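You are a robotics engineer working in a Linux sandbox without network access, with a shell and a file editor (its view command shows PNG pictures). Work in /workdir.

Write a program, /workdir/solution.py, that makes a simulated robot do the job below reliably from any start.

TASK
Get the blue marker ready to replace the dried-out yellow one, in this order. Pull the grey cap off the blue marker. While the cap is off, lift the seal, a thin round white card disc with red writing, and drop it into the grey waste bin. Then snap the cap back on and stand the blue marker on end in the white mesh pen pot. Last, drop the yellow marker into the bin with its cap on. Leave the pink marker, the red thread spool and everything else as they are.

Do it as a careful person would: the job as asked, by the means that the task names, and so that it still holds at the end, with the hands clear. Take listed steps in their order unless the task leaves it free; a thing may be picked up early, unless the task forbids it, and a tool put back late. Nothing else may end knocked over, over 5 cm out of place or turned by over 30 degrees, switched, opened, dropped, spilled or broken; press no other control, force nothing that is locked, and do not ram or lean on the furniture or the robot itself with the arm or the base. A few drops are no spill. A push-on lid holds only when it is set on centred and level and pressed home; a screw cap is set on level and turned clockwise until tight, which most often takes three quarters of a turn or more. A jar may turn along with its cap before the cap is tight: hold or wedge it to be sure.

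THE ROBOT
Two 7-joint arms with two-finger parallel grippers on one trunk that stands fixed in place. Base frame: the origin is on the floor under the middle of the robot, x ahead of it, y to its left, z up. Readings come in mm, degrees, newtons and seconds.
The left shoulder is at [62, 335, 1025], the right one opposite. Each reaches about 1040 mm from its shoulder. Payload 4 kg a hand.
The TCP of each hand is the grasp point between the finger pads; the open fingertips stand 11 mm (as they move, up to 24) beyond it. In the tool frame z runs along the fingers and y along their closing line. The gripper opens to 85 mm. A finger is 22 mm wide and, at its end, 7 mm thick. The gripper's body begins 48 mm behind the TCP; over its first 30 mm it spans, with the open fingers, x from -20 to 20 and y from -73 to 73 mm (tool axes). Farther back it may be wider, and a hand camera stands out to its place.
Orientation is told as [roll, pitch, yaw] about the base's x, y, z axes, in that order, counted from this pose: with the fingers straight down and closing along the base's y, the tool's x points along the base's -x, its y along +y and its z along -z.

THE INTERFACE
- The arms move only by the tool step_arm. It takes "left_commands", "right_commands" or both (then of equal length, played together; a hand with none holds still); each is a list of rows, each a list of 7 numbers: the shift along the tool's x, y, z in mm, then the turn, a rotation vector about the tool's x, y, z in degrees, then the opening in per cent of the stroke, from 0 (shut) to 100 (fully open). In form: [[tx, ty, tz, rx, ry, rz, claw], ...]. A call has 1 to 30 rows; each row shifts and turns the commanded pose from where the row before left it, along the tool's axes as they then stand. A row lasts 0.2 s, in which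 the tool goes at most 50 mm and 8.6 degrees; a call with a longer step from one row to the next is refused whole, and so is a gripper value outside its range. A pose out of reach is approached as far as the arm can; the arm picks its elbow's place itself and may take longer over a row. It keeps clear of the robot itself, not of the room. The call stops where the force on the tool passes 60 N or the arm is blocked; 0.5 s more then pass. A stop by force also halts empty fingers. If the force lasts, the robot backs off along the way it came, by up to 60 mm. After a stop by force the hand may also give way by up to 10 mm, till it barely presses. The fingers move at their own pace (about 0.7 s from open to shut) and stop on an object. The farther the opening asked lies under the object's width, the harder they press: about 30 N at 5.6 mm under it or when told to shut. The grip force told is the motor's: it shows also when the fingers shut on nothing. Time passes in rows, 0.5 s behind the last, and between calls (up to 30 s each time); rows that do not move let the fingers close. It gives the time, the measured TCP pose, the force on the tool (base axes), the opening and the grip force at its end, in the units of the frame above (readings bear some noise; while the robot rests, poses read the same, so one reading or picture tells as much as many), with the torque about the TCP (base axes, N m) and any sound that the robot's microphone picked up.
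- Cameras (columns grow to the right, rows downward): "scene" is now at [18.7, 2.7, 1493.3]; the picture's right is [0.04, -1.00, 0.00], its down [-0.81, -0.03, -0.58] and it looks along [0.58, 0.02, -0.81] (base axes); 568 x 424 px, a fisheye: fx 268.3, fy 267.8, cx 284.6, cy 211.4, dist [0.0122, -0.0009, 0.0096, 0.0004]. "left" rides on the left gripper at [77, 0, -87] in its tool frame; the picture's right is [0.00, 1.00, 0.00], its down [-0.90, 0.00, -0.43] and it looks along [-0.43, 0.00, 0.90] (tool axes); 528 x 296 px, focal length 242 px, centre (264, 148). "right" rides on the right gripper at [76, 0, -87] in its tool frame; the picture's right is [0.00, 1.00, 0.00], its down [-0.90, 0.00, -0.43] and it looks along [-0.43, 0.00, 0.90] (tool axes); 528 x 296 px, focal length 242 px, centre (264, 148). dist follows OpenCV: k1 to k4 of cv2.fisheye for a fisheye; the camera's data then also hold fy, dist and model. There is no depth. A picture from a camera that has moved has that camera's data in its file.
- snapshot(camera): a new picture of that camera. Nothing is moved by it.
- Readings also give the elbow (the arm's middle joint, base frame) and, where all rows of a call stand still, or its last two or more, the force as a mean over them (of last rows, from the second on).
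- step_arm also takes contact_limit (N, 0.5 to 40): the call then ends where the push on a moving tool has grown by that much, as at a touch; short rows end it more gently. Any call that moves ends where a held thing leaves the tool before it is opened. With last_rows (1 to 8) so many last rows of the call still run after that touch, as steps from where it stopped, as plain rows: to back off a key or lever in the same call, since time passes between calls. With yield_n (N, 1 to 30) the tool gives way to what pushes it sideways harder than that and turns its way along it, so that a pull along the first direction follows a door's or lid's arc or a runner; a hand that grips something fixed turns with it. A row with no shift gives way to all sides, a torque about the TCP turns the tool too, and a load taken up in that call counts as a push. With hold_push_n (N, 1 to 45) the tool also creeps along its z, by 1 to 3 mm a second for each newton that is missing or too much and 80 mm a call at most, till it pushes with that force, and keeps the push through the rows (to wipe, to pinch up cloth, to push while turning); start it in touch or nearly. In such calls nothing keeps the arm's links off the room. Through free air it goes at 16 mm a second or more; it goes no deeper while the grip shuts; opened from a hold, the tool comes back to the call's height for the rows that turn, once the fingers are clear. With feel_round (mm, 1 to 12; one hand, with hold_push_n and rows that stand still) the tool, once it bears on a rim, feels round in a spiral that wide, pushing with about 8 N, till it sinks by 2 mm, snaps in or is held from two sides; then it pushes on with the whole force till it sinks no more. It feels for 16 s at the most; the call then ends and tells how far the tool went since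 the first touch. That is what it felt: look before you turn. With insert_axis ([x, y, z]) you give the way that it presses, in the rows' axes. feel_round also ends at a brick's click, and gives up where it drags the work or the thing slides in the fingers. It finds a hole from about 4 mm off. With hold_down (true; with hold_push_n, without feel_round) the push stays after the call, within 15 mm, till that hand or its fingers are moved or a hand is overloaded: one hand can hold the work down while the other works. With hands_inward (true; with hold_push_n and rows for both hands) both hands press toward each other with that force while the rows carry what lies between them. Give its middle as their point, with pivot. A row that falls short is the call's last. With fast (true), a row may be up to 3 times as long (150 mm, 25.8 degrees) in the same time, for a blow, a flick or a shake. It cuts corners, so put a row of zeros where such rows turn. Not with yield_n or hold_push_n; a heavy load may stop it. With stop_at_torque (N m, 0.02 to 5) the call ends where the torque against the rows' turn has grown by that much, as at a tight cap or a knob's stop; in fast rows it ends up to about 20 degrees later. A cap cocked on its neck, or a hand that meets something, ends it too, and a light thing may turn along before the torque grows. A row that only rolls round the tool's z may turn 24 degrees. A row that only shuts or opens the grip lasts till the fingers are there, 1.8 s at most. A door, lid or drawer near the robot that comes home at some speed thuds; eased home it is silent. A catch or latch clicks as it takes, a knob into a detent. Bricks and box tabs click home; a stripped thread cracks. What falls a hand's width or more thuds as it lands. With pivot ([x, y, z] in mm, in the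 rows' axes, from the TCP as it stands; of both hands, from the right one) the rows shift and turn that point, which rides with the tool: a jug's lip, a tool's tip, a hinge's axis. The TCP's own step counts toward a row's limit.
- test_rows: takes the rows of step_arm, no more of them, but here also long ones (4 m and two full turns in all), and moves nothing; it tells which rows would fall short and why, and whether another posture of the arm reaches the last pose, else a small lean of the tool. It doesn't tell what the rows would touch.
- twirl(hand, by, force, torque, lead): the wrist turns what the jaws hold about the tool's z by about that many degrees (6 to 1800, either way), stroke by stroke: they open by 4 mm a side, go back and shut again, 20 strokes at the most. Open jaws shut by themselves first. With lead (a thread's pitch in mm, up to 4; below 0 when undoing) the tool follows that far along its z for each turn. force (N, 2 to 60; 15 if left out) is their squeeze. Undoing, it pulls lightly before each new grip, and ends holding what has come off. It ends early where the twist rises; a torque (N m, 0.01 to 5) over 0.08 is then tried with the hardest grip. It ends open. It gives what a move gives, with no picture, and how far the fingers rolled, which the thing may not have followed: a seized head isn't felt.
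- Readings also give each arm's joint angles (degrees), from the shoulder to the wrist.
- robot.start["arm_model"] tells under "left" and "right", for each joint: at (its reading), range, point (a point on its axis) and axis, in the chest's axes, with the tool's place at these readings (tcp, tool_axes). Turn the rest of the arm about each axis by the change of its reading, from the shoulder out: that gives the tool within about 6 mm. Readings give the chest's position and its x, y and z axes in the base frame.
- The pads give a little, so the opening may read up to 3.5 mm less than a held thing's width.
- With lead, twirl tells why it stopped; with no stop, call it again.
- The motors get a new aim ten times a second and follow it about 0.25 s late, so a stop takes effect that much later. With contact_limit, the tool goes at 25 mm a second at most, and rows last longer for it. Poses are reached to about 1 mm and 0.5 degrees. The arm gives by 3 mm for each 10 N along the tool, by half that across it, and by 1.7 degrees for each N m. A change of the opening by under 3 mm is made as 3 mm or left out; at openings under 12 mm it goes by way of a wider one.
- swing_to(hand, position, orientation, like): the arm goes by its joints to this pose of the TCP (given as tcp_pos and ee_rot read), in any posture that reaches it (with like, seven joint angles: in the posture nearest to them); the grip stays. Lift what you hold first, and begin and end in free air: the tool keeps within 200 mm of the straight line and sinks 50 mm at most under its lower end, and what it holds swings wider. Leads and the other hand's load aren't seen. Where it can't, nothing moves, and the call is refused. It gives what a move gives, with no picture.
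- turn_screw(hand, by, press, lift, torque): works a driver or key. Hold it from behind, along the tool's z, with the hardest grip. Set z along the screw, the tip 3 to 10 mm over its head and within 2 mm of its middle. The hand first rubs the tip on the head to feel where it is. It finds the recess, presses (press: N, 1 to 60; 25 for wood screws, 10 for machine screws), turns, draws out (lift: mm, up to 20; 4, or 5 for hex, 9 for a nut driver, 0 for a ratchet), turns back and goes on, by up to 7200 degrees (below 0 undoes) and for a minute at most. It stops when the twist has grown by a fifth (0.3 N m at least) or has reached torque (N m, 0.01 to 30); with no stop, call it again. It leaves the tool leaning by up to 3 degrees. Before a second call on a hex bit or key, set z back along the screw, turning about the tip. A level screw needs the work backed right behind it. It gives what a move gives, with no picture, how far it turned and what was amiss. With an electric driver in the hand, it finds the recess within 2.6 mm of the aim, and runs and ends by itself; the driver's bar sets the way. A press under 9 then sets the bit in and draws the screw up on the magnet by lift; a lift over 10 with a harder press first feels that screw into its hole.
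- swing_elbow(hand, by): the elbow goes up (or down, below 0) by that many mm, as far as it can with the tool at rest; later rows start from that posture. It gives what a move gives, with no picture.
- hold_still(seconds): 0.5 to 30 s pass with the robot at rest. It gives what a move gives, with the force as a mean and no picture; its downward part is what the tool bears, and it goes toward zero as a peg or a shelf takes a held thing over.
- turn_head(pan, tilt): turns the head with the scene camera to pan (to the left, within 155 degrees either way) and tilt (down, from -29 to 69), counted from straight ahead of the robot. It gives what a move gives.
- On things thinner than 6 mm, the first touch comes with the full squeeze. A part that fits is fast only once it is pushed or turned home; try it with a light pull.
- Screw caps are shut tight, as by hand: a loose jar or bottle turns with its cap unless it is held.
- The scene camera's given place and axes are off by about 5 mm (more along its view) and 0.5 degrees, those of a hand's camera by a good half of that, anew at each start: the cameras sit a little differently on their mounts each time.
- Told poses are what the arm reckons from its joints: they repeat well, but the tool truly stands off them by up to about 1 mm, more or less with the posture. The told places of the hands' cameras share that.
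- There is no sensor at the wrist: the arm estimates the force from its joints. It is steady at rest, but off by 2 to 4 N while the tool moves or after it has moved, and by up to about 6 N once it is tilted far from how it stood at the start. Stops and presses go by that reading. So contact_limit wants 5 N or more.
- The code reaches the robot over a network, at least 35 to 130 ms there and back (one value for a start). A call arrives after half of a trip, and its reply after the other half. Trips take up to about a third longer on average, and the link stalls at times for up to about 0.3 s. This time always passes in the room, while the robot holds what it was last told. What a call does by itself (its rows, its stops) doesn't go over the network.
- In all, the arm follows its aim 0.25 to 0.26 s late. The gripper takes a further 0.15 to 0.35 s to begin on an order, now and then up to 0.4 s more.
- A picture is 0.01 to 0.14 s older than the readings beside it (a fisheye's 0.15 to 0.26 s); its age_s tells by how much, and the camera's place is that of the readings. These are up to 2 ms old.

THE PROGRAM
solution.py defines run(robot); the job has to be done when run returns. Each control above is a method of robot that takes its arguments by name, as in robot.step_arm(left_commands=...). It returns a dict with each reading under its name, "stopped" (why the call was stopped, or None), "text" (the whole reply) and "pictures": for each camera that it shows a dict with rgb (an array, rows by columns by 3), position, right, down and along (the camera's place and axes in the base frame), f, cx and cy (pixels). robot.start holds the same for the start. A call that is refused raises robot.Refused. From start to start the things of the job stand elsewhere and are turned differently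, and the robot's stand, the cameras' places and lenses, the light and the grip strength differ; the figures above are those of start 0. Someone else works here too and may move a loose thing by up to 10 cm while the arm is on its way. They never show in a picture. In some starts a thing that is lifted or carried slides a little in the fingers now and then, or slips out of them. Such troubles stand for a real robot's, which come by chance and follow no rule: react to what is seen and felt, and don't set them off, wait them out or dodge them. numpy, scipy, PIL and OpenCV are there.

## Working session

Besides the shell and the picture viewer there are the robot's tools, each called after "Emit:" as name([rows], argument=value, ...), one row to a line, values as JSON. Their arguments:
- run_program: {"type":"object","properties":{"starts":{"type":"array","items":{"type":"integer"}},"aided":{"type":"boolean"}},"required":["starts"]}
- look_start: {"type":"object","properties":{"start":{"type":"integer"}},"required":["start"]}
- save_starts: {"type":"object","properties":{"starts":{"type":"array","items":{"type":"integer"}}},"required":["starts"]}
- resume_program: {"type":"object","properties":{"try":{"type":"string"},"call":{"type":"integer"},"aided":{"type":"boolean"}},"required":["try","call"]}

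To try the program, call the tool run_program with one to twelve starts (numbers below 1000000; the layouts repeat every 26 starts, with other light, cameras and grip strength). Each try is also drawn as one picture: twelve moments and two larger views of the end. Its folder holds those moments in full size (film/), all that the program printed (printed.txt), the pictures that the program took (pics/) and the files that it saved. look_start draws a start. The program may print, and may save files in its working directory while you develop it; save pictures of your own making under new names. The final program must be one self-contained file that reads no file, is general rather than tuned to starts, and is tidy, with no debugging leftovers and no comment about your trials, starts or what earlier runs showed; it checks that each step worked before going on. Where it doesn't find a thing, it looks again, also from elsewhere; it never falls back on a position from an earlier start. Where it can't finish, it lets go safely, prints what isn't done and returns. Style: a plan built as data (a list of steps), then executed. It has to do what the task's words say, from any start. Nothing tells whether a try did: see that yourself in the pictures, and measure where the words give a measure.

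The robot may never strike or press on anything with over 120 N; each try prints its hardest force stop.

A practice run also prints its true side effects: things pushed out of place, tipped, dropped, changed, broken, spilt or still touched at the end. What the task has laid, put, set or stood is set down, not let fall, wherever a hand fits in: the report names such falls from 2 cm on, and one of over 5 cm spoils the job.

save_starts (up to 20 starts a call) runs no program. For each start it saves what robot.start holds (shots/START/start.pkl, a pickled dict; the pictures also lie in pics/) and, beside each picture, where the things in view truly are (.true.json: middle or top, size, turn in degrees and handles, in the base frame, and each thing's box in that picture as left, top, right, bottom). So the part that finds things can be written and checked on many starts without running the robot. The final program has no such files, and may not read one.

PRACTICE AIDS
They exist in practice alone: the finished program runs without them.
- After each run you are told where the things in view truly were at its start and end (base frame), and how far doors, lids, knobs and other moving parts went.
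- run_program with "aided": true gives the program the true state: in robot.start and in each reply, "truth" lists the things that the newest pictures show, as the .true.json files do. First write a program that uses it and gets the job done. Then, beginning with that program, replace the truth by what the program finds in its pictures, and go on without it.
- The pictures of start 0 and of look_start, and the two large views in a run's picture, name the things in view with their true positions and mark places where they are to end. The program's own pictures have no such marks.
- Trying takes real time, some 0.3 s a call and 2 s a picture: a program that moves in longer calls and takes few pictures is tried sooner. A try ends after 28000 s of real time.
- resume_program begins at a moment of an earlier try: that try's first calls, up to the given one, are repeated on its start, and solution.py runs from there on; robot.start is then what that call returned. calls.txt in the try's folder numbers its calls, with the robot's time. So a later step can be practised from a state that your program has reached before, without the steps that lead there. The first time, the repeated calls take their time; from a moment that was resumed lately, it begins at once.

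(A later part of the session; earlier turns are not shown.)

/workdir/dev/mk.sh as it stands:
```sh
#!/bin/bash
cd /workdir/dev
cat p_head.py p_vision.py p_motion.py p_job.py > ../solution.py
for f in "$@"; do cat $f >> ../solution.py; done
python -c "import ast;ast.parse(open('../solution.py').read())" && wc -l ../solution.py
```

View /workdir/pics/a.png

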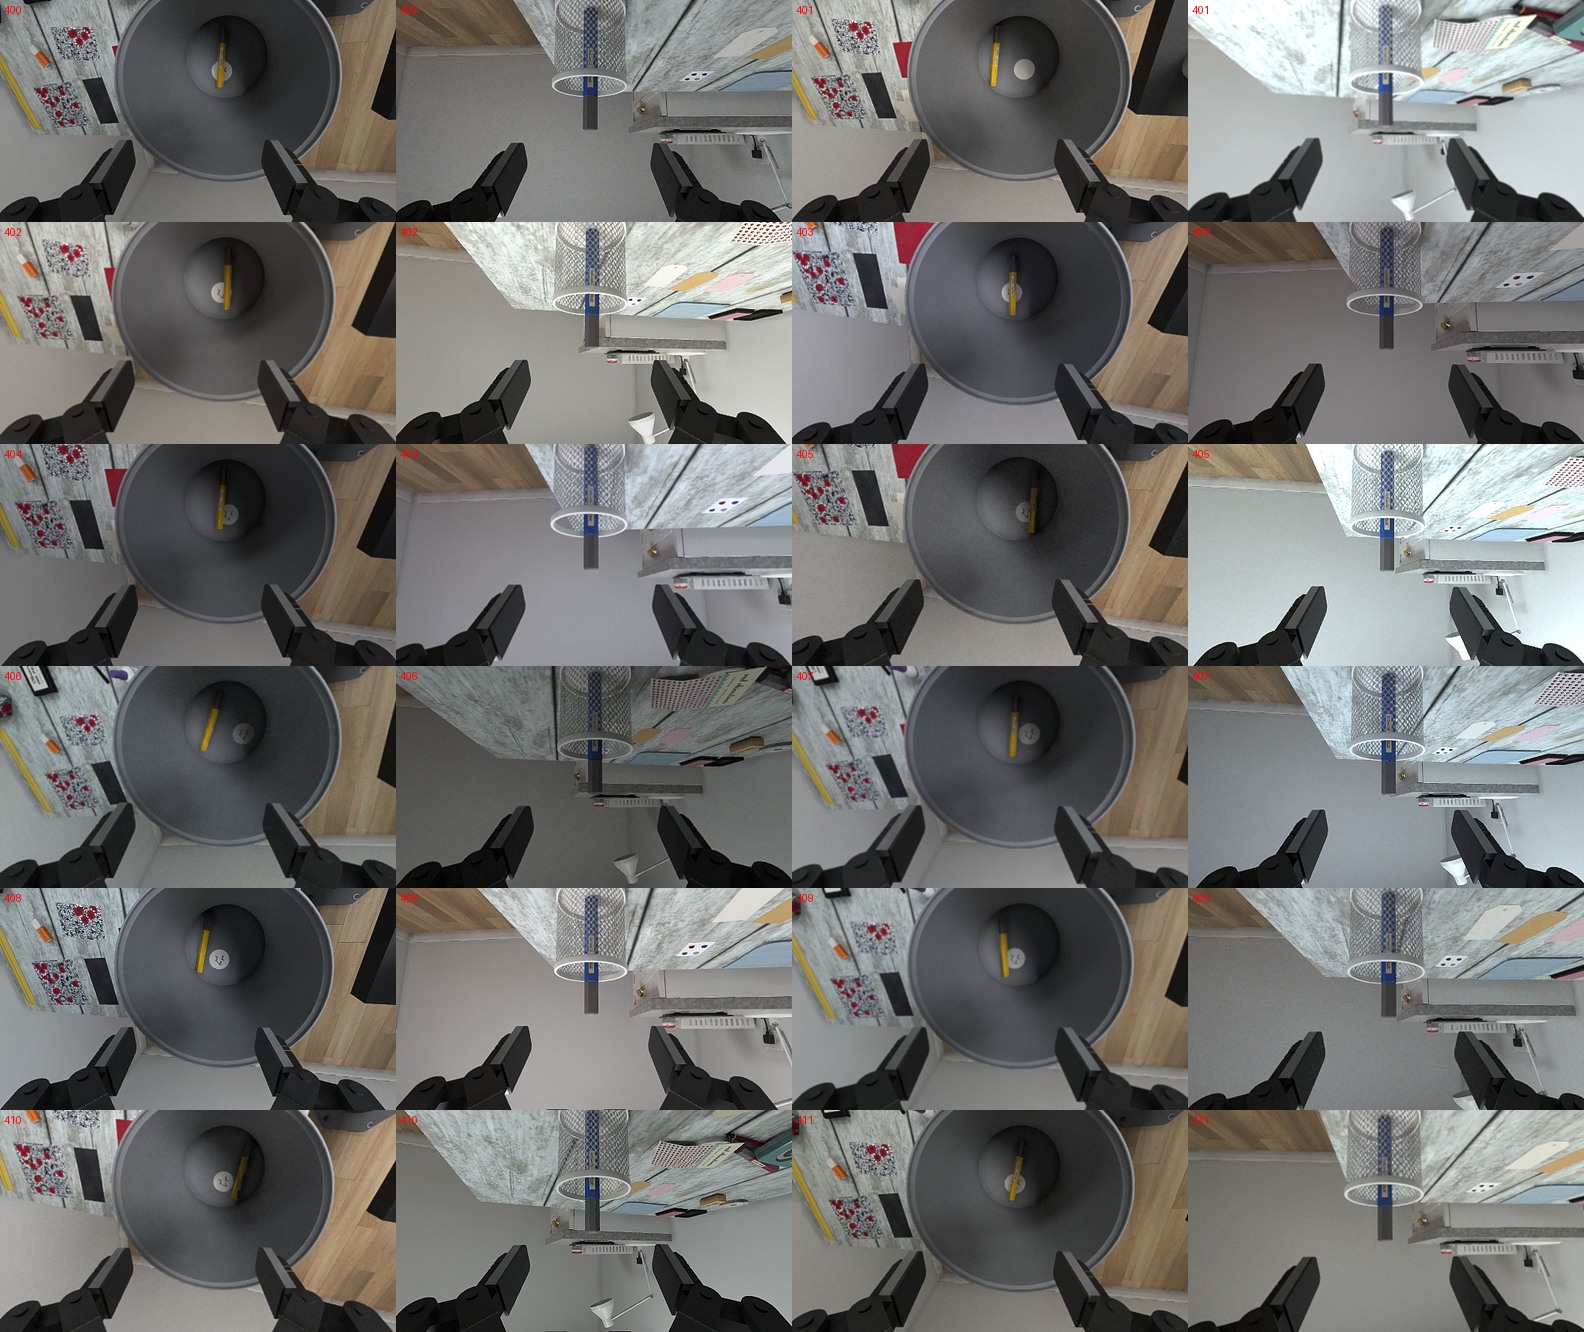

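View /workdir/runs/036_start405/film.png

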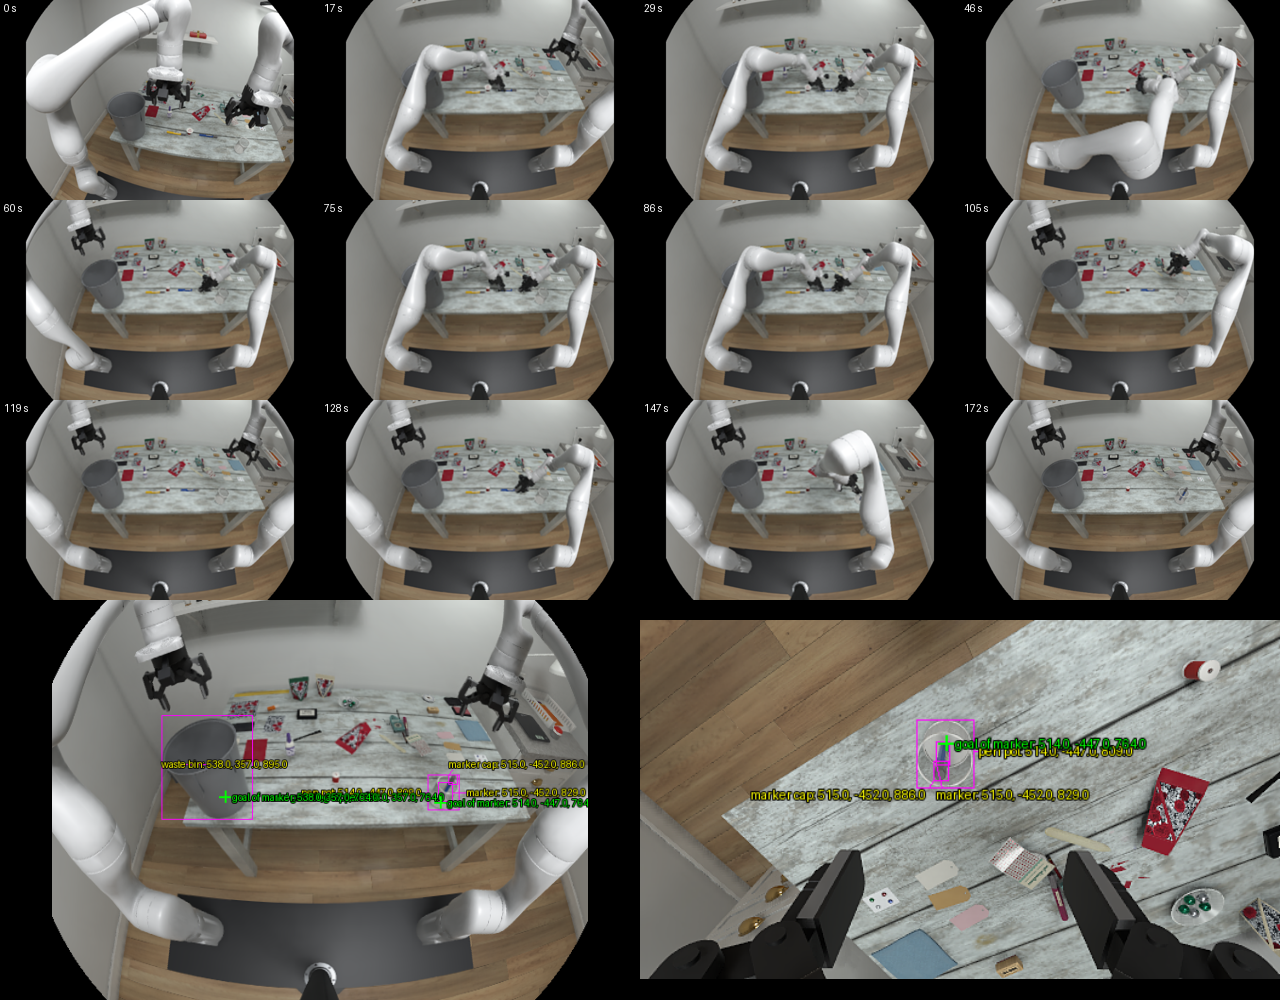

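Emit:
run_program(starts=[412,413,414,415,416,417,418,419,420,421,422,423])

```text
start 412: the program ran to its end; ended at 140 s after 134 calls; force stops 0; side effects: none; picture: runs/037_start412/film.png
truly, at the start (base frame, mm): marker middle [650.0, -152.0, 768.0], turned -90.0 degrees; round greeting topper middle [650.0, -10.0, 803.0], turned -90.0 degrees; pen pot top [539.0, -407.0, 764.0], turned 145.0 degrees; marker middle [630.0, 88.0, 768.0], turned -90.0 degrees
truly, at the end (base frame, mm): marker middle [540.0, -404.0, 829.0], turned 101.0 degrees; round greeting topper middle [585.0, 324.0, 764.0], turned -110.0 degrees; bin top [575.0, 297.0, 764.0], turned -90.0 degrees; pen pot top [539.0, -407.0, 764.0], turned 145.0 degrees; marker middle [597.0, 294.0, 772.0], turned -4.0 degrees; marker cap middle [540.0, -404.0, 886.0], turned 101.0 degrees; waste bin middle [575.0, 297.0, 895.0], turned -90.0 degrees; pen pot middle [539.0, -407.0, 809.0], turned 145.0 degrees
truly, parts that move: gift box lip turns from 0 (shut) to 36 (open) degrees: -0 at the start, -0 to -0 on the way, -0 at the end; tapered flap turns from 90 (shut) to -2 (open) degrees: -2 at the start, -2 to -2 on the way, -2 at the end; gift box side turns from 0 (shut) to 10 (open) degrees: 0 at the start, 0 to 0 on the way, 0 at the end; square flap turns from 90 (shut) to 6 (open) degrees: 6 at the start, 6 to 6 on the way, 6 at the end; rhinestone pack end turns from -30 (shut) to 30 (open) degrees: 16.5 at the start, 16.5 to 16.5 on the way, 16.5 at the end; gift box lip turns from 0 (shut) to 36 (open) degrees: -0 at the start, -0 to -0 on the way, -0 at the end; gift box lip turns from 0 (shut) to 36 (open) degrees: -0 at the start, -0 to -0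 on the way, -0 at the end; card blank front turns from 0 (shut) to 150 (open) degrees: 30 at the start, 30 to 30 on the way, 30 at the end
The job is done.

start 413: the program ran to its end; ended at 151 s after 165 calls; force stops 0; side effects: none; picture: runs/037_start413/film.png
truly, at the start (base frame, mm): marker middle [600.0, -152.0, 768.0], turned -90.0 degrees; round greeting topper middle [600.0, -10.0, 803.0], turned -90.0 degrees; pen pot top [621.0, -393.0, 764.0], turned -179.0 degrees; marker middle [580.0, 88.0, 768.0], turned -90.0 degrees; waste bin middle [567.0, 333.0, 895.0], turned 92.0 degrees
truly, at the end (base frame, mm): marker middle [540.0, -130.0, 768.0], turned -90.0 degrees; round greeting topper middle [604.0, -9.0, 803.0], turned -91.0 degrees; pen pot top [621.0, -393.0, 764.0], turned -179.0 degrees; marker middle [580.0, 88.0, 768.0], turned -90.0 degrees; waste bin middle [567.0, 333.0, 895.0], turned 92.0 degrees; pen pot middle [621.0, -393.0, 809.0], turned -179.0 degrees; marker cap middle [541.0, -237.0, 768.0], turned -90.0 degrees
truly, parts that move: gift box lip turns from 0 (shut) to 36 (open) degrees: -0 at the start, -0 to -0 on the way, -0 at the end; tapered flap turns from 90 (shut) to -2 (open) degrees: -2 at the start, -2 to -2 on the way, -2 at the end; square flap turns from 90 (shut) to 6 (open) degrees: 6 at the start, 6 to 6 on the way, 6 at the end; gift box side turns from 0 (shut) to 10 (open) degrees: 0 at the start, 0 to 0 on the way, 0 at the end; rhinestone pack end turns from -30 (shut) to 30 (open) degrees: 16.5 at the start, 16.5 to 16.5 on the way, 16.5 at the end; gift box lip turns from 0 (shut) to 36 (open) degrees: -0 at the start, -0 to -0 on the way, -0 at the end
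Could not drop the seal into the bin: it found no way there; nothing moved.
Could not drop the seal into the bin: it found no way there; nothing moved.
Could not drop the seal into the bin: it found no way there; nothing moved.
Could not drop the seal into the bin: it found no way there; nothing moved.
Could not drop the seal into the bin: it found no way there; nothing moved.
Could not drop the seal into the bin: it found no way there; nothing moved.
Could not drop the seal into the bin: it found no way there; nothing moved.
Could not drop the seal into the bin: it found no way there; nothing moved.
Could not drop the seal into the bin: it found no way there; nothing moved.
Could not drop the seal into the bin: it found no way there; nothing moved.
Not done: drop the seal into the bin; snap the cap back on; stand the blue marker in the pen pot; drop the yellow marker into the bin.

start 414: the program ran to its end; ended at 175 s after 151 calls; force stops 0; side effects: none; picture: runs/037_start414/film.png
truly, at the start (base frame, mm): marker middle [600.0, -102.0, 768.0], turned -90.0 degrees; round greeting topper middle [600.0, 40.0, 803.0], turned -90.0 degrees; pen pot top [553.0, -303.0, 764.0], turned -103.0 degrees; marker middle [580.0, 138.0, 768.0], turned -90.0 degrees
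truly, at the end (base frame, mm): marker middle [554.0, -303.0, 829.0], turned 114.0 degrees; round greeting topper middle [522.0, 488.0, 764.0], turned -90.0 degrees; bin top [528.0, 464.0, 764.0], turned 79.0 degrees; pen pot top [553.0, -303.0, 764.0], turned -103.0 degrees; marker middle [539.0, 462.0, 772.0], turned -32.0 degrees; marker cap middle [554.0, -303.0, 886.0], turned 114.0 degrees; waste bin middle [528.0, 464.0, 895.0], turned 79.0 degrees; pen pot middle [553.0, -303.0, 809.0], turned -103.0 degrees
truly, parts that move: gift box lip turns from 0 (shut) to 36 (open) degrees: -0 at the start, -0 to -0 on the way, -0 at the end; tapered flap turns from 90 (shut) to -2 (open) degrees: -2 at the start, -2 to -2 on the way, -2 at the end; gift box side turns from 0 (shut) to 10 (open) degrees: 0 at the start, 0 to 0 on the way, 0 at the end; square flap turns from 90 (shut) to 6 (open) degrees: 6 at the start, 6 to 6 on the way, 6 at the end; rhinestone pack end turns from -30 (shut) to 30 (open) degrees: 16.5 at the start, 16.5 to 16.5 on the way, 16.5 at the end; gift box lip turns from 0 (shut) to 36 (open) degrees: -0 at the start, -0 to -0 on the way, -0 at the end; gift box lip turns from 0 (shut) to 36 (open) degrees: -0 at the start, -0 to -0 on the way, -0 at the end; card blank front turns from 0 (shut) to 150 (open) degrees: 30 at the start, 30 to 30 on the way, 30 at the end
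The job is done.

start 415: the program ran to its end; ended at 192 s after 148 calls; force stops 0; side effects: none; picture: runs/037_start415/film.png
truly, at the start (base frame, mm): marker middle [650.0, -152.0, 768.0], turned -90.0 degrees; round greeting topper middle [650.0, -10.0, 803.0], turned -90.0 degrees; pen pot top [675.0, -340.0, 764.0], turned 73.0 degrees; marker middle [630.0, 88.0, 768.0], turned -90.0 degrees
truly, at the end (base frame, mm): marker middle [676.0, -343.0, 829.0], turned 110.0 degrees; round greeting topper middle [636.0, 327.0, 764.0], turned -67.0 degrees; bin top [626.0, 303.0, 764.0], turned 0.0 degrees; pen pot top [675.0, -340.0, 764.0], turned 73.0 degrees; marker middle [667.0, 294.0, 772.0], turned 66.0 degrees; marker cap middle [676.0, -343.0, 886.0], turned 109.0 degrees; waste bin middle [626.0, 303.0, 895.0], turned 0.0 degrees; pen pot middle [675.0, -340.0, 809.0], turned 73.0 degrees
truly, parts that move: gift box lip turns from 0 (shut) to 36 (open) degrees: -0 at the start, -0 to -0 on the way, -0 at the end; tapered flap turns from 90 (shut) to -2 (open) degrees: -2 at the start, -2 to -2 on the way, -2 at the end; square flap turns from 90 (shut) to 6 (open) degrees: 6 at the start, 6 to 6 on the way, 6 at the end; gift box side turns from 0 (shut) to 10 (open) degrees: 0 at the start, 0 to 0 on the way, 0 at the end; rhinestone pack end turns from -30 (shut) to 30 (open) degrees: 16.5 at the start, 16.5 to 16.5 on the way, 16.5 at the end; gift box lip turns from 0 (shut) to 36 (open) degrees: -0 at the start, -0 to -0 on the way, -0 at the end; gift box lip turns from 0 (shut) to 36 (open) degrees: -0 at the start, -0 to -0 on the way, -0 at the end
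The job is done.

start 416: the program ran to its end; ended at 143 s after 128 calls; force stops 0; side effects: none; picture: runs/037_start416/film.png
truly, at the start (base frame, mm): marker middle [650.0, -152.0, 768.0], turned -90.0 degrees; round greeting topper middle [650.0, -10.0, 803.0], turned -90.0 degrees; pen pot top [545.0, -432.0, 764.0], turned -119.0 degrees; marker middle [630.0, 88.0, 768.0], turned -90.0 degrees
truly, at the end (base frame, mm): marker middle [545.0, -431.0, 829.0], turned 99.0 degrees; round greeting topper middle [591.0, 324.0, 764.0], turned -112.0 degrees; bin top [610.0, 300.0, 764.0], turned -90.0 degrees; pen pot top [545.0, -432.0, 764.0], turned -119.0 degrees; marker middle [606.0, 304.0, 772.0], turned 175.0 degrees; marker cap middle [545.0, -431.0, 886.0], turned 99.0 degrees; waste bin middle [610.0, 300.0, 895.0], turned -90.0 degrees; pen pot middle [545.0, -432.0, 809.0], turned -119.0 degrees
truly, parts that move: gift box lip turns from 0 (shut) to 36 (open) degrees: -0 at the start, -0 to -0 on the way, -0 at the end; tapered flap turns from 90 (shut) to -2 (open) degrees: -2 at the start, -2 to -2 on the way, -2 at the end; gift box side turns from 0 (shut) to 10 (open) degrees: 0 at the start, 0 to 0 on the way, 0 at the end; square flap turns from 90 (shut) to 6 (open) degrees: 6 at the start, 6 to 6 on the way, 6 at the end; rhinestone pack end turns from -30 (shut) to 30 (open) degrees: 16.5 at the start, 16.5 to 16.5 on the way, 16.5 at the end; gift box lip turns from 0 (shut) to 36 (open) degrees: -0 at the start, -0 to -0 on the way, -0 at the end; gift box lip turns from 0 (shut) to 36 (open) degrees: -0 at the start, -0 to -0 on the way, -0 at the end; card blank front turns from 0 (shut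) to 150 (open) degrees: 30 at the start, 30 to 30 on the way, 30 at the end
The job is done.

start 417: the program ran to its end; ended at 142 s after 128 calls; force stops 0; side effects: none; picture: runs/037_start417/film.png
truly, at the start (base frame, mm): marker middle [550.0, -152.0, 768.0], turned -90.0 degrees; round greeting topper middle [550.0, -10.0, 803.0], turned -90.0 degrees; pen pot top [421.0, -492.0, 764.0], turned 15.0 degrees; marker middle [530.0, 88.0, 768.0], turned -90.0 degrees; waste bin middle [489.0, 364.0, 895.0], turned 178.0 degrees
truly, at the end (base frame, mm): marker middle [421.0, -494.0, 829.0], turned 86.0 degrees; round greeting topper middle [495.0, 391.0, 764.0], turned -100.0 degrees; bin top [489.0, 364.0, 764.0], turned 178.0 degrees; pen pot top [421.0, -492.0, 764.0], turned 15.0 degrees; marker middle [494.0, 363.0, 772.0], turned -85.0 degrees; marker cap middle [421.0, -494.0, 886.0], turned 86.0 degrees; waste bin middle [489.0, 364.0, 895.0], turned 178.0 degrees; pen pot middle [421.0, -492.0, 809.0], turned 15.0 degrees; marker cap middle [493.0, 305.0, 772.0], turned -85.0 degrees
truly, parts that move: gift box lip turns from 0 (shut) to 36 (open) degrees: -0 at the start, -0 to -0 on the way, -0 at the end; tapered flap turns from 90 (shut) to -2 (open) degrees: -2 at the start, -2 to -2 on the way, -2 at the end; gift box side turns from 0 (shut) to 10 (open) degrees: 0 at the start, 0 to 0 on the way, 0 at the end; square flap turns from 90 (shut) to 6 (open) degrees: 6 at the start, 6 to 6 on the way, 6 at the end; rhinestone pack end turns from -30 (shut) to 30 (open) degrees: 16.5 at the start, 16.5 to 16.5 on the way, 16.5 at the end; gift box lip turns from 0 (shut) to 36 (open) degrees: -0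 at the start, -0 to -0 on the way, -0 at the end; gift box lip turns from 0 (shut) to 36 (open) degrees: -0 at the start, -0 to -0 on the way, -0 at the end; card blank front turns from 0 (shut) to 150 (open) degrees: 30 at the start, 30 to 30 on the way, 30 at the end
The job is done.

start 418: the program ran to its end; ended at 357 s after 290 calls; force stops 0; side effects: none; picture: runs/037_start418/film.png
truly, at the start (base frame, mm): marker middle [550.0, -102.0, 768.0], turned -90.0 degrees; round greeting topper middle [550.0, 40.0, 803.0], turned -90.0 degrees; pen pot top [620.0, -282.0, 764.0], turned 6.0 degrees; marker middle [530.0, 138.0, 768.0], turned -90.0 degrees
truly, at the end (base frame, mm): marker middle [620.0, -281.0, 829.0], turned -109.0 degrees; round greeting topper middle [482.0, 464.0, 764.0], turned -54.0 degrees; bin top [519.0, 449.0, 764.0], turned -174.0 degrees; marker middle [550.0, 448.0, 772.0], turned 99.0 degrees; marker cap middle [620.0, -281.0, 886.0], turned -109.0 degrees; waste bin middle [519.0, 449.0, 895.0], turned -174.0 degrees; pen pot middle [620.0, -282.0, 809.0], turned 6.0 degrees
truly, parts that move: gift box lip turns from 0 (shut) to 36 (open) degrees: -0 at the start, -0 to -0 on the way, -0 at the end; tapered flap turns from 90 (shut) to -2 (open) degrees: -2 at the start, -2 to -2 on the way, -2 at the end; square flap turns from 90 (shut) to 6 (open) degrees: 6 at the start, 6 to 6 on the way, 6 at the end; gift box side turns from 0 (shut) to 10 (open) degrees: 0 at the start, 0 to 0 on the way, 0 at the end; tapered flap turns from 90 (shut) to -2 (open) degrees: -2 at the start, -2 to -2 on the way, -2 at the end; tapered flap turns from 90 (shut) to -3 (open) degrees: -3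 at the start, -3 to -3 on the way, -3 at the end; rhinestone pack end turns from -30 (shut) to 30 (open) degrees: 16.5 at the start, 16.5 to 16.5 on the way, 16.5 at the end; gift box lip turns from 0 (shut) to 36 (open) degrees: -0 at the start, -0 to -0 on the way, -0 at the end
Could not stand the blue marker in the pen pot: stopped in row 5 (right hand): the held thing left the tool; the commanded pose is now the measured one.
Could not stand the blue marker in the pen pot: stopped in row 4 (right hand): the held thing left the tool; the commanded pose is now the measured one.
Could not stand the blue marker in the pen pot: stopped in row 4 (right hand): the held thing left the tool; the commanded pose is now the measured one.
The job is done.

start 419: the program ran to its end; ended at 184 s after 154 calls; force stops 0; side effects: none; picture: runs/037_start419/film.png
truly, at the start (base frame, mm): marker middle [600.0, -152.0, 768.0], turned -90.0 degrees; round greeting topper middle [600.0, -10.0, 803.0], turned -90.0 degrees; pen pot top [683.0, -312.0, 764.0], turned 104.0 degrees; marker middle [580.0, 88.0, 768.0], turned -90.0 degrees
truly, at the end (base frame, mm): marker middle [683.0, -314.0, 829.0], turned 112.0 degrees; round greeting topper middle [506.0, 397.0, 774.0], turned -95.0 degrees; bin top [525.0, 383.0, 764.0], turned 86.0 degrees; pen pot top [683.0, -312.0, 764.0], turned 104.0 degrees; marker middle [528.0, 374.0, 772.0], turned -172.0 degrees; waste bin middle [525.0, 383.0, 895.0], turned 86.0 degrees; marker cap middle [683.0, -314.0, 886.0], turned 112.0 degrees; pen pot middle [683.0, -312.0, 809.0], turned 104.0 degrees
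truly, parts that move: gift box lip turns from 0 (shut) to 36 (open) degrees: -0 at the start, -0 to -0 on the way, -0 at the end; tapered flap turns from 90 (shut) to -2 (open) degrees: -2 at the start, -2 to -2 on the way, -2 at the end; square flap turns from 90 (shut) to 6 (open) degrees: 6 at the start, 6 to 6 on the way, 6 at the end; gift box side turns from 0 (shut) to 10 (open) degrees: 0 at the start, 0 to 0 on the way, 0 at the end; gift box lip turns from 0 (shut) to 36 (open) degrees: -0 at the start, -0 to -0 on the way, -0 at the end; rhinestone pack end turns from -30 (shut) to 30 (open) degrees: 16.5 at the start, 16.5 to 16.5 on the way, 16.5 at the end; card blank front turns from 0 (shut) to 150 (open) degrees: 30 at the start, 30 to 30 on the way, 30 at the end
The job is done.

start 420: the program ran to its end; ended at 158 s after 139 calls; force stops 0; side effects: none; picture: runs/037_start420/film.png
truly, at the start (base frame, mm): marker middle [650.0, -202.0, 768.0], turned -90.0 degrees; round greeting topper middle [650.0, -60.0, 803.0], turned -90.0 degrees; pen pot top [505.0, -462.0, 764.0], turned -9.0 degrees; marker middle [630.0, 38.0, 768.0], turned -90.0 degrees; waste bin middle [567.0, 264.0, 895.0], turned 92.0 degrees
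truly, at the end (base frame, mm): marker middle [509.0, -463.0, 829.0], turned 94.0 degrees; round greeting topper middle [547.0, 287.0, 764.0], turned -110.0 degrees; bin top [567.0, 264.0, 764.0], turned 92.0 degrees; pen pot top [505.0, -462.0, 764.0], turned -9.0 degrees; marker middle [592.0, 257.0, 772.0], turned -9.0 degrees; marker cap middle [509.0, -463.0, 886.0], turned 94.0 degrees; waste bin middle [567.0, 264.0, 895.0], turned 92.0 degrees; pen pot middle [505.0, -462.0, 809.0], turned -9.0 degrees
truly, parts that move: gift box lip turns from 0 (shut) to 36 (open) degrees: -0 at the start, -0 to -0 on the way, -0 at the end; tapered flap turns from 90 (shut) to -2 (open) degrees: -2 at the start, -2 to -2 on the way, -2 at the end; gift box side turns from 0 (shut) to 10 (open) degrees: 0 at the start, 0 to 0 on the way, 0 at the end; rhinestone pack end turns from -30 (shut) to 30 (open) degrees: 16.5 at the start, 16.5 to 16.5 on the way, 16.5 at the end; gift box lip turns from 0 (shut) to 36 (open) degrees: -0 at the start, -0 to -0 on the way, -0 at the end; gift box lip turns from 0 (shut) to 36 (open) degrees: -0 at the start, -0 to -0 on the way, -0 at the end; card blank front turns from 0 (shut) to 150 (open) degrees: 30 at the start, 30 to 30 on the way, 30 at the end
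The job is done.

start 421: the program ran to its end; ended at 158 s after 125 calls; force stops 0; side effects: none; picture: runs/037_start421/film.png
truly, at the start (base frame, mm): marker middle [550.0, -152.0, 768.0], turned -90.0 degrees; round greeting topper middle [550.0, -10.0, 803.0], turned -90.0 degrees; pen pot top [466.0, -568.0, 764.0], turned -17.0 degrees; marker middle [530.0, 88.0, 768.0], turned -90.0 degrees
truly, at the end (base frame, mm): marker middle [466.0, -571.0, 829.0], turned 80.0 degrees; round greeting topper middle [486.0, 405.0, 764.0], turned -96.0 degrees; bin top [485.0, 383.0, 764.0], turned -107.0 degrees; pen pot top [466.0, -568.0, 764.0], turned -17.0 degrees; marker middle [528.0, 385.0, 772.0], turned -174.0 degrees; marker cap middle [466.0, -571.0, 886.0], turned 80.0 degrees; waste bin middle [485.0, 383.0, 895.0], turned -107.0 degrees; pen pot middle [466.0, -568.0, 809.0], turned -17.0 degrees
truly, parts that move: gift box lip turns from 0 (shut) to 36 (open) degrees: -0 at the start, -0 to -0 on the way, -0 at the end; tapered flap turns from 90 (shut) to -2 (open) degrees: -2 at the start, -2 to -2 on the way, -2 at the end; gift box side turns from 0 (shut) to 10 (open) degrees: 0 at the start, 0 to 0 on the way, 0 at the end; square flap turns from 90 (shut) to 6 (open) degrees: 6 at the start, 6 to 6 on the way, 6 at the end; rhinestone pack end turns from -30 (shut) to 30 (open) degrees: 16.5 at the start, 16.5 to 16.5 on the way, 16.5 at the end; gift box lip turns from 0 (shut) to 36 (open) degrees: -0 at the start, -0 to -0 on the way, -0 at the end; card blank front turns from 0 (shut) to 150 (open) degrees: 30 at the start, 30 to 30 on the way, 30 at the end
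The job is done.

start 422: the program ran to its end; ended at 157 s after 133 calls; force stops 0; side effects: none; picture: runs/037_start422/film.png
truly, at the start (base frame, mm): marker middle [650.0, -202.0, 768.0], turned -90.0 degrees; round greeting topper middle [650.0, -60.0, 803.0], turned -90.0 degrees; pen pot top [588.0, -550.0, 764.0], turned -170.0 degrees; marker middle [630.0, 38.0, 768.0], turned -90.0 degrees
truly, at the end (base frame, mm): marker middle [589.0, -552.0, 829.0], turned 88.0 degrees; round greeting topper middle [595.0, 310.0, 765.0], turned -117.0 degrees; bin top [602.0, 283.0, 764.0], turned 172.0 degrees; pen pot top [588.0, -550.0, 764.0], turned -170.0 degrees; marker middle [613.0, 283.0, 772.0], turned -21.0 degrees; marker cap middle [589.0, -552.0, 886.0], turned 88.0 degrees; waste bin middle [602.0, 283.0, 895.0], turned 172.0 degrees; pen pot middle [588.0, -550.0, 809.0], turned -170.0 degrees
truly, parts that move: gift box lip turns from 0 (shut) to 36 (open) degrees: -0 at the start, -0 to -0 on the way, -0 at the end; tapered flap turns from 90 (shut) to -2 (open) degrees: -2 at the start, -2 to -2 on the way, -2 at the end; rhinestone pack end turns from -30 (shut) to 30 (open) degrees: 16.5 at the start, 16.5 to 16.5 on the way, 16.5 at the end; gift box lip turns from 0 (shut) to 36 (open) degrees: -0 at the start, -0 to -0 on the way, -0 at the end; gift box lip turns from 0 (shut) to 36 (open) degrees: -0 at the start, -0 to -0 on the way, -0 at the end; gift box side turns from 0 (shut) to 10 (open) degrees: 0 at the start, 0 to 0 on the way, 0 at the end; card blank front turns from 0 (shut) to 150 (open) degrees: 30 at the start, 30 to 30 on the way, 30 at the end
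The job is done.

start 423: the program ran to its end; ended at 172 s after 148 calls; force stops 0; side effects: none; picture: runs/037_start423/film.png
truly, at the start (base frame, mm): marker middle [650.0, -202.0, 768.0], turned -90.0 degrees; round greeting topper middle [650.0, -60.0, 803.0], turned -90.0 degrees; pen pot top [721.0, -440.0, 764.0], turned 158.0 degrees; marker middle [630.0, 38.0, 768.0], turned -90.0 degrees
truly, at the end (base frame, mm): marker middle [721.0, -441.0, 829.0], turned 101.0 degrees; round greeting topper middle [593.0, 353.0, 764.0], turned -109.0 degrees; bin top [620.0, 330.0, 764.0], turned 175.0 degrees; pen pot top [721.0, -440.0, 764.0], turned 158.0 degrees; marker middle [657.0, 329.0, 772.0], turned -128.0 degrees; waste bin middle [620.0, 330.0, 895.0], turned 175.0 degrees; marker cap middle [721.0, -441.0, 886.0], turned 101.0 degrees; pen pot middle [721.0, -440.0, 809.0], turned 158.0 degrees
truly, parts that move: gift box lip turns from 0 (shut) to 36 (open) degrees: -0 at the start, -0 to -0 on the way, -0 at the end; tapered flap turns from 90 (shut) to -2 (open) degrees: -2 at the start, -2 to -2 on the way, -2 at the end; gift box side turns from 0 (shut) to 10 (open) degrees: 0 at the start, 0 to 0 on the way, 0 at the end; square flap turns from 90 (shut) to 6 (open) degrees: 6 at the start, 6 to 6 on the way, 6 at the end; rhinestone pack end turns from -30 (shut) to 30 (open) degrees: 16.5 at the start, 16.5 to 16.5 on the way, 16.5 at the end; gift box lip turns from 0 (shut) to 36 (open) degrees: -0 at the start, -0 to -0 on the way, -0 at the end; gift box lip turns from 0 (shut) to 36 (open) degrees: -0 at the start, -0 to -0 on the way, -0 at the end
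Could not drop the yellow marker into the bin: stopped in row 6 (left hand): the held thing left the tool; the commanded pose is now the measured one.
The job is done.
```

```bash
cd /workdir/runs/037_start413 && ls pics | grep png | tr '\n' ' '; echo; cut -c1-230 calls.txt | sed -n '55,100p'; tail -12 calls.txt | cut -c1-200
```

```text
000_left.png 000_right.png 000_scene.png 006_left.png 007_right.png 008_right.png 009_left.png 010_left.png 012_scene.png 014_scene.png 022_right.png 024_right.png 043_left.png 046_left.png 053_right.png 058_right.png 062_right.png 070_left.png 073_left.png 
55 82.0 s step_arm
56 82.2 s test_rows
57 82.3 s test_rows
58 85.1 s step_arm
59 85.2 s snapshot
60 85.6 s test_rows
61 88.3 s step_arm
62 88.5 s snapshot
63 91.7 s step_arm
64 93.4 s step_arm
65 99.3 s step_arm
66 99.4 s test_rows
67 99.5 s test_rows
68 99.7 s test_rows
69 99.8 s test_rows
70 103.7 s step_arm
71 103.8 s test_rows
72 104.0 s test_rows
73 104.1 s test_rows
74 104.2 s test_rows
75 104.3 s test_rows
76 104.5 s test_rows
77 105.9 s step_arm
78 106.2 s test_rows
79 106.3 s test_rows
80 106.4 s test_rows
81 106.5 s test_rows
82 106.7 s test_rows
83 106.8 s test_rows
84 107.7 s step_arm
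85 107.9 s test_rows
86 108.0 s test_rows
87 108.2 s test_rows
88 108.3 s test_rows
89 108.4 s test_rows
90 108.6 s test_rows
91 109.4 s step_arm
92 109.7 s test_rows
93 109.8 s test_rows
94 109.9 s test_rows
95 110.0 s test_rows
96 110.2 s test_rows
97 110.3 s test_rows
98 111.1 s step_arm
99 111.5 s test_rows
100 111.6 s test_rows
144 126.2 s test_rows
145 129.2 s step_arm
146 130.1 s swing_to
147 130.2 s test_rows
148 135.2 s step_arm
149 137.8 s step_arm
150 139.1 s step_arm
151 140.5 s step_arm
152 142.1 s step_arm
153 142.2 s test_rows
154 148.7 s step_arm
155 150.8 s swing_to
```

View /workdir/runs/037_start413/film.png

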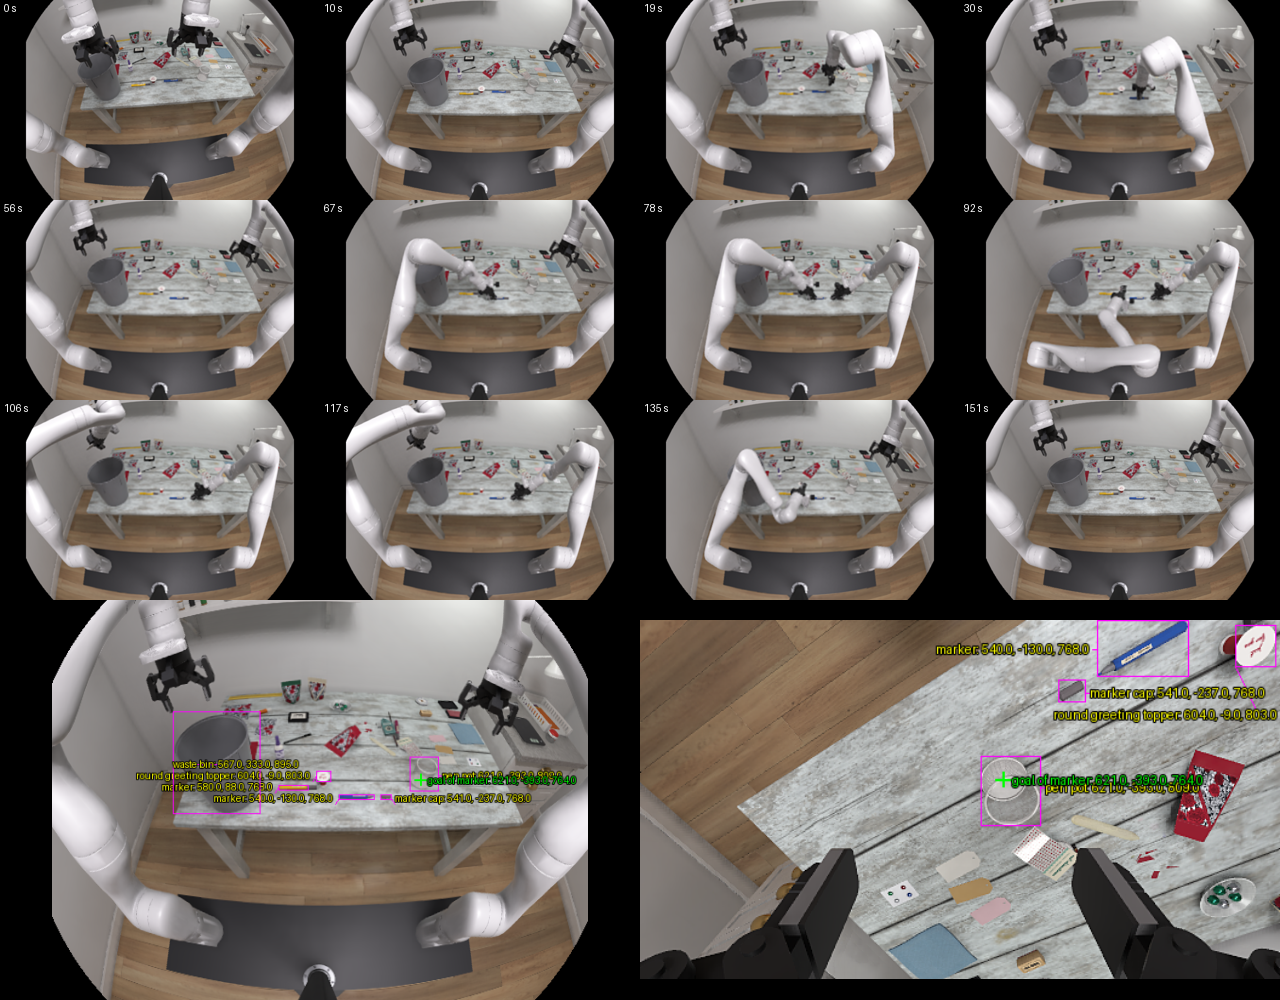

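```bash
cd /workdir/dev && ./mk.sh p_dev.py
```

```text
1440 ../solution.py
```

Emit:
run_program(starts=[413], aided=true)

```text
start 413: the program ran to its end; ended at 152 s after 165 calls; force stops 0; side effects: none; picture: runs/038_start413/film.png
truly, at the start (base frame, mm): marker middle [600.0, -152.0, 768.0], turned -90.0 degrees; round greeting topper middle [600.0, -10.0, 803.0], turned -90.0 degrees; pen pot top [621.0, -393.0, 764.0], turned -179.0 degrees; marker middle [580.0, 88.0, 768.0], turned -90.0 degrees; waste bin middle [567.0, 333.0, 895.0], turned 92.0 degrees
truly, at the end (base frame, mm): marker middle [541.0, -130.0, 768.0], turned -90.0 degrees; round greeting topper middle [603.0, -9.0, 803.0], turned -90.0 degrees; pen pot top [621.0, -393.0, 764.0], turned -179.0 degrees; marker middle [580.0, 88.0, 768.0], turned -90.0 degrees; waste bin middle [567.0, 333.0, 895.0], turned 92.0 degrees; pen pot middle [621.0, -393.0, 809.0], turned -179.0 degrees; marker cap middle [541.0, -237.0, 768.0], turned -90.0 degrees
truly, parts that move: gift box lip turns from 0 (shut) to 36 (open) degrees: -0 at the start, -0 to -0 on the way, -0 at the end; tapered flap turns from 90 (shut) to -2 (open) degrees: -2 at the start, -2 to -2 on the way, -2 at the end; square flap turns from 90 (shut) to 6 (open) degrees: 6 at the start, 6 to 6 on the way, 6 at the end; gift box side turns from 0 (shut) to 10 (open) degrees: 0 at the start, 0 to 0 on the way, 0 at the end; gift box lip turns from 0 (shut) to 36 (open) degrees: -0 at the start, -0 to -0 on the way, -0 at the end; rhinestone pack end turns from -30 (shut) to 30 (open) degrees: 16.5 at the start, 16.5 to 16.5 on the way, 16.5 at the end
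Could not drop the seal into the bin: it found no way there; nothing moved.
Could not drop the seal into the bin: it found no way there; nothing moved.
Could not drop the seal into the bin: it found no way there; nothing moved.
Could not drop the seal into the bin: it found no way there; nothing moved.
Could not drop the seal into the bin: it found no way there; nothing moved.
Could not drop the seal into the bin: it found no way there; nothing moved.
Could not drop the seal into the bin: it found no way there; nothing moved.
Could not drop the seal into the bin: it found no way there; nothing moved.
Could not drop the seal into the bin: it found no way there; nothing moved.
Could not drop the seal into the bin: it found no way there; nothing moved.
Not done: drop the seal into the bin; snap the cap back on; stand the blue marker in the pen pot; drop the yellow marker into the bin.
```

```bash
cd /workdir/dev && cp bak6/solution.py ../solution.py; awk '$1>=54 && $1<=78' ../runs/038_start413/log.txt | cut -c1-290; echo; grep -n "carry_seal" ../runs/035_*/log.txt | grep " l travel" | sed 's/.*runs.//; s/log.txt:[0-9]*:[0-9]* l travel<carry_seal<bin_seal//; s/F \[[^]]*\]//' ; grep -h "^[0-9]* l pinch_seal<bin_seal" ../runs/035_*/log.txt | awk 'NR%3==0' | sed 's/.*bin_seal//; s/F \[[^]]*\]//'; cat kin.py
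```

```text
54 l let_go<uncap 80.6 [540.9 -58.7 842.9] F [0.6, 1.9, -1.2] w 37.6 q [ 18  46  -8  89 -44  38 100]
55 l open<let_go<uncap 82.2 [541.  -58.9 842.5] F [0.3, 2.9, -1.7] w 85.2 q [ 19  46  -8  89 -44  38 100]
58 l travel<sight<look_at_seal 85.3 [590.7 -12.1 890.5] F [0.8, 1.9, 1.5] w 85.2 q [68 48 43 81 -6 43 33]
59 snap left sight<look_at_seal<free_seal marker cap[541, -237, 768]/-4.0/90
61 l pinch_seal<bin_seal 88.5 [541.4  12.2 815.9] F [0.7, 1.3, -1.0] w 34.4 q [ 90  86  60 132 -10 -60  18]
62 snap left pinch_seal<bin_seal
63 l pinch_seal<bin_seal 91.9 [576.8 -30.2 815.8] F [0.4, 2.5, -2.6] w 34.4 q [ 89  84  61 123  -9 -51  20]
64 l shut<pinch_seal<bin_seal 93.4 [576.7 -30.2 815.8] F [0.4, 2.5, -2.6] w 0.4 q [ 89  84  61 123  -9 -51  20]
65 l pinch_seal<bin_seal 99.3 [515.9 -55.  920.4] F [3.5, 1.9, -0.2] w 0.4 q [  44   49  -34   88 -101  -79  141]
66 test reaches<carry_seal<bin_seal left hand would fall short: row 1 (row 1: joint 7 at its end (1 is at the shoulder); short by 14.0 mm and 1.0 degrees; another posture of the arm reaches the last pose)
67 test reaches<carry_seal<bin_seal left hand would fall short: row 1 (row 1: joint 7 at its end (1 is at the shoulder); short by 133.0 mm and 10.0 degrees; another posture of the arm reaches the last pose)
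70 l travel<carry_seal<bin_seal 104.4 [ 568.5  333.  1130. ] F [2.4, 2.0, 1.7] w 0.4 q [   6   16  -27   95 -120  -74  169]
71 test reaches<choose<travel left hand would fall short: row 2, 3 (row 2: joint 6, 7 at its end (1 is at the shoulder); short by 0.0 mm and 46.0 degrees; another posture of the arm reaches the last pose)
72 test reaches<choose<travel left hand would fall short: row 2, 3, 4 (row 2: joint 6, 7 at its end (1 is at the shoulder); short by 0.0 mm and 46.0 degrees; another posture of the arm reaches the last pose)
73 test reaches<choose<travel left hand would fall short: row 3, 4 (row 3: joint 6, 7 at its end (1 is at the shoulder); short by 311.0 mm and 20.0 degrees; another posture of the arm reaches the last pose)
74 test reaches<choose<travel left hand would fall short: row 3, 4 (row 3: joint 6, 7 at its end (1 is at the shoulder); short by 311.0 mm and 20.0 degrees; another posture of the arm reaches the last pose)
75 test reaches<choose<travel left hand would fall short: row 3, 4 (row 3: joint 6, 7 at its end (1 is at the shoulder); short by 311.0 mm and 20.0 degrees; another posture of the arm reaches the last pose)
77 l unwind<travel<sight 106.6 [ 568.5  333.5 1210.7] F [2.6, 3.7, 0.4] w 0.4 q [ -15   21  -60   82 -112  -92  175]
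77 swing_to swing_home<unwind<travel REFUSED it found no way there; nothing moved
78 test reaches<choose<travel left hand would fall short: row 2, 3 (row 2: joint 6, 7 at its end (1 is at the shoulder); short by 70.0 mm and 55.0 degrees; another posture of the arm reaches the last pose)

035_start162/ 53.6 [ 603.   283.6 1128.7]  w 0.5 q [ 79  12  69 106  30  30  35]
035_start163/ 54.6 [ 618.8  330.6 1129.8]  w 0.5 q [ 66  10  63 106  27  26  43]
035_start164/ 49.6 [ 615.9  360.3 1129.9]  w 0.3 q [ 67  10  68 107  22  24  51]
035_start165/ 105.7 [ 526.5  356.8 1129.3]  w 0.4 q [ -5  -6 -15 117  45  32  28]
035_start166/ 58.9 [ 552.3  284.4 1129.6]  w 0.3 q [122   4 104 112  46  36  20]
035_start167/ 96.7 [ 465.7  320.1 1130.5]  w 0.5 q [ 75 -18  36 123  65  59   1]
035_start168/ 52.7 [ 529.4  345.6 1129.4]  w 0.4 q [ 91 -17  61 118  69  52   6]
035_start169/ 50.4 [ 538.4  381.4 1129.3]  w 0.3 q [ 94 -23  64 118  74  55   8]
035_start170/ 50.0 [ 537.8  346.  1129.1]  w 0.4 q [ 96 -18  65 117  71  54   6]
035_start171/ 52.4 [ 537.2  359.2 1129.1]  w 0.4 q [138   9 138 117  27  24  48]
035_start172/ 55.6 [ 562.6  251.8 1130.4]  w 0.4 q [100  10  82 109  39  36  22]
035_start173/ 58.3 [ 582.5  259.4 1131. ]  w 0.3 q [ 89  11  73 107  36  34  26]
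 49.6 [ 584.1 -116.1  920.3]  w 0.5 q [83 60 51 69  8 49  9]
 49.6 [ 586.3 -114.6  920.5]  w 0.5 q [82 60 50 69  8 49  8]
 45.2 [584.9 -16.7 921.3]  w 0.3 q [86 55 58 90  5 33 14]
 100.7 [ 516.3 -105.8  920.4]  w 0.4 q [ 50  52 -30  77  76  80 -33]
 54.5 [ 534.2 -117.4  920.5]  w 0.3 q [90 59 54 75  7 49  6]
 92.2 [482.6 -66.2 921.5]  w 0.5 q [ 84  45  28  90  42  50 -22]
 48.7 [533.6 -17.6 921.1]  w 0.4 q [89 49 49 96 24 35 -4]
 45.7 [534.7 -65.9 920.8]  w 0.3 q [90 54 52 86 13 41  3]
 46.0 [535.5 -65.7 921. ]  w 0.4 q [90 54 52 86 14 41  3]
 47.9 [ 535.1 -116.   920.6]  w 0.4 q [89 59 53 75  7 49  6]
 50.9 [ 534.5 -114.8  921.5]  w 0.4 q [90 59 54 75  7 49  7]
 53.7 [ 584.6 -117.4  920.3]  w 0.3 q [83 61 52 68  7 50  9]
import numpy as np,pickle
from scipy.spatial.transform import Rotation as Rot
from scipy.optimize import least_squares
from base0 import *
class Kin:
    def __init__(s,start,h):
        m=start['arm_model'][h]; C=np.array(start['chest axes']).T; o=np.array(start['chest position'])
        s.q0=np.array(m['at']); s.rng=np.array(m['range']); s.pt=np.array(m['point'])@C.T+o
        s.ax=np.array(m['axis'])@C.T; s.ax/=np.linalg.norm(s.ax,axis=1)[:,None]
        s.tcp=C@np.array(m['tcp'])+o; s.R=C@np.array(m['tool_axes']).T
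    def fk(s,q):
        R=np.eye(3);t=np.zeros(3);P=[];A=[]
        Rs=Rot.from_rotvec(s.ax*np.radians(np.array(q)-s.q0)[:,None]).as_matrix()
        for i in range(7):
            P.append(R@s.pt[i]+t);A.append(R@s.ax[i])
            t=t+R@(s.pt[i]-Rs[i]@s.pt[i]); R=R@Rs[i]
        return R@s.tcp+t,R@s.R,np.array(P),np.array(A)
    def jac(s,q):
        p,R,P,A=s.fk(q)
        return p,R,np.vstack([np.cross(A,p-P).T,A.T*300])*np.pi/180
    def track(s,q,p,R,n=40):
        q=np.array(q,float);p0,R0_,_,_=s.fk(q); rv=Rot.from_matrix(R@R0_.T).as_rotvec(); out=[]
        for i in range(1,n+1):
            pt=p0+(np.array(p)-p0)*i/n; Rt=Rot.from_rotvec(rv*i/n).as_matrix()@R0_
            for _ in range(3):
                a,Ra,J=s.jac(q)
                q=q+np.linalg.pinv(J)@np.r_[pt-a,300*Rot.from_matrix(Rt@Ra.T).as_rotvec()]
            out.append(q.copy())
        return np.array(out)
    def ik(s,p,R,like,w=np.ones(7)):
        def f(q):
            a,Ra,_,_=s.fk(q)
            return np.r_[np.array(p)-a,300*Rot.from_matrix(R@Ra.T).as_rotvec(),0.02*w*(q-like)]
        r=least_squares(f,np.clip(like,s.rng[:,0]+6,s.rng[:,1]-6),bounds=(s.rng[:,0]+5,s.rng[:,1]-5))
        return r.x,np.linalg.norm(r.fun[:6])
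```

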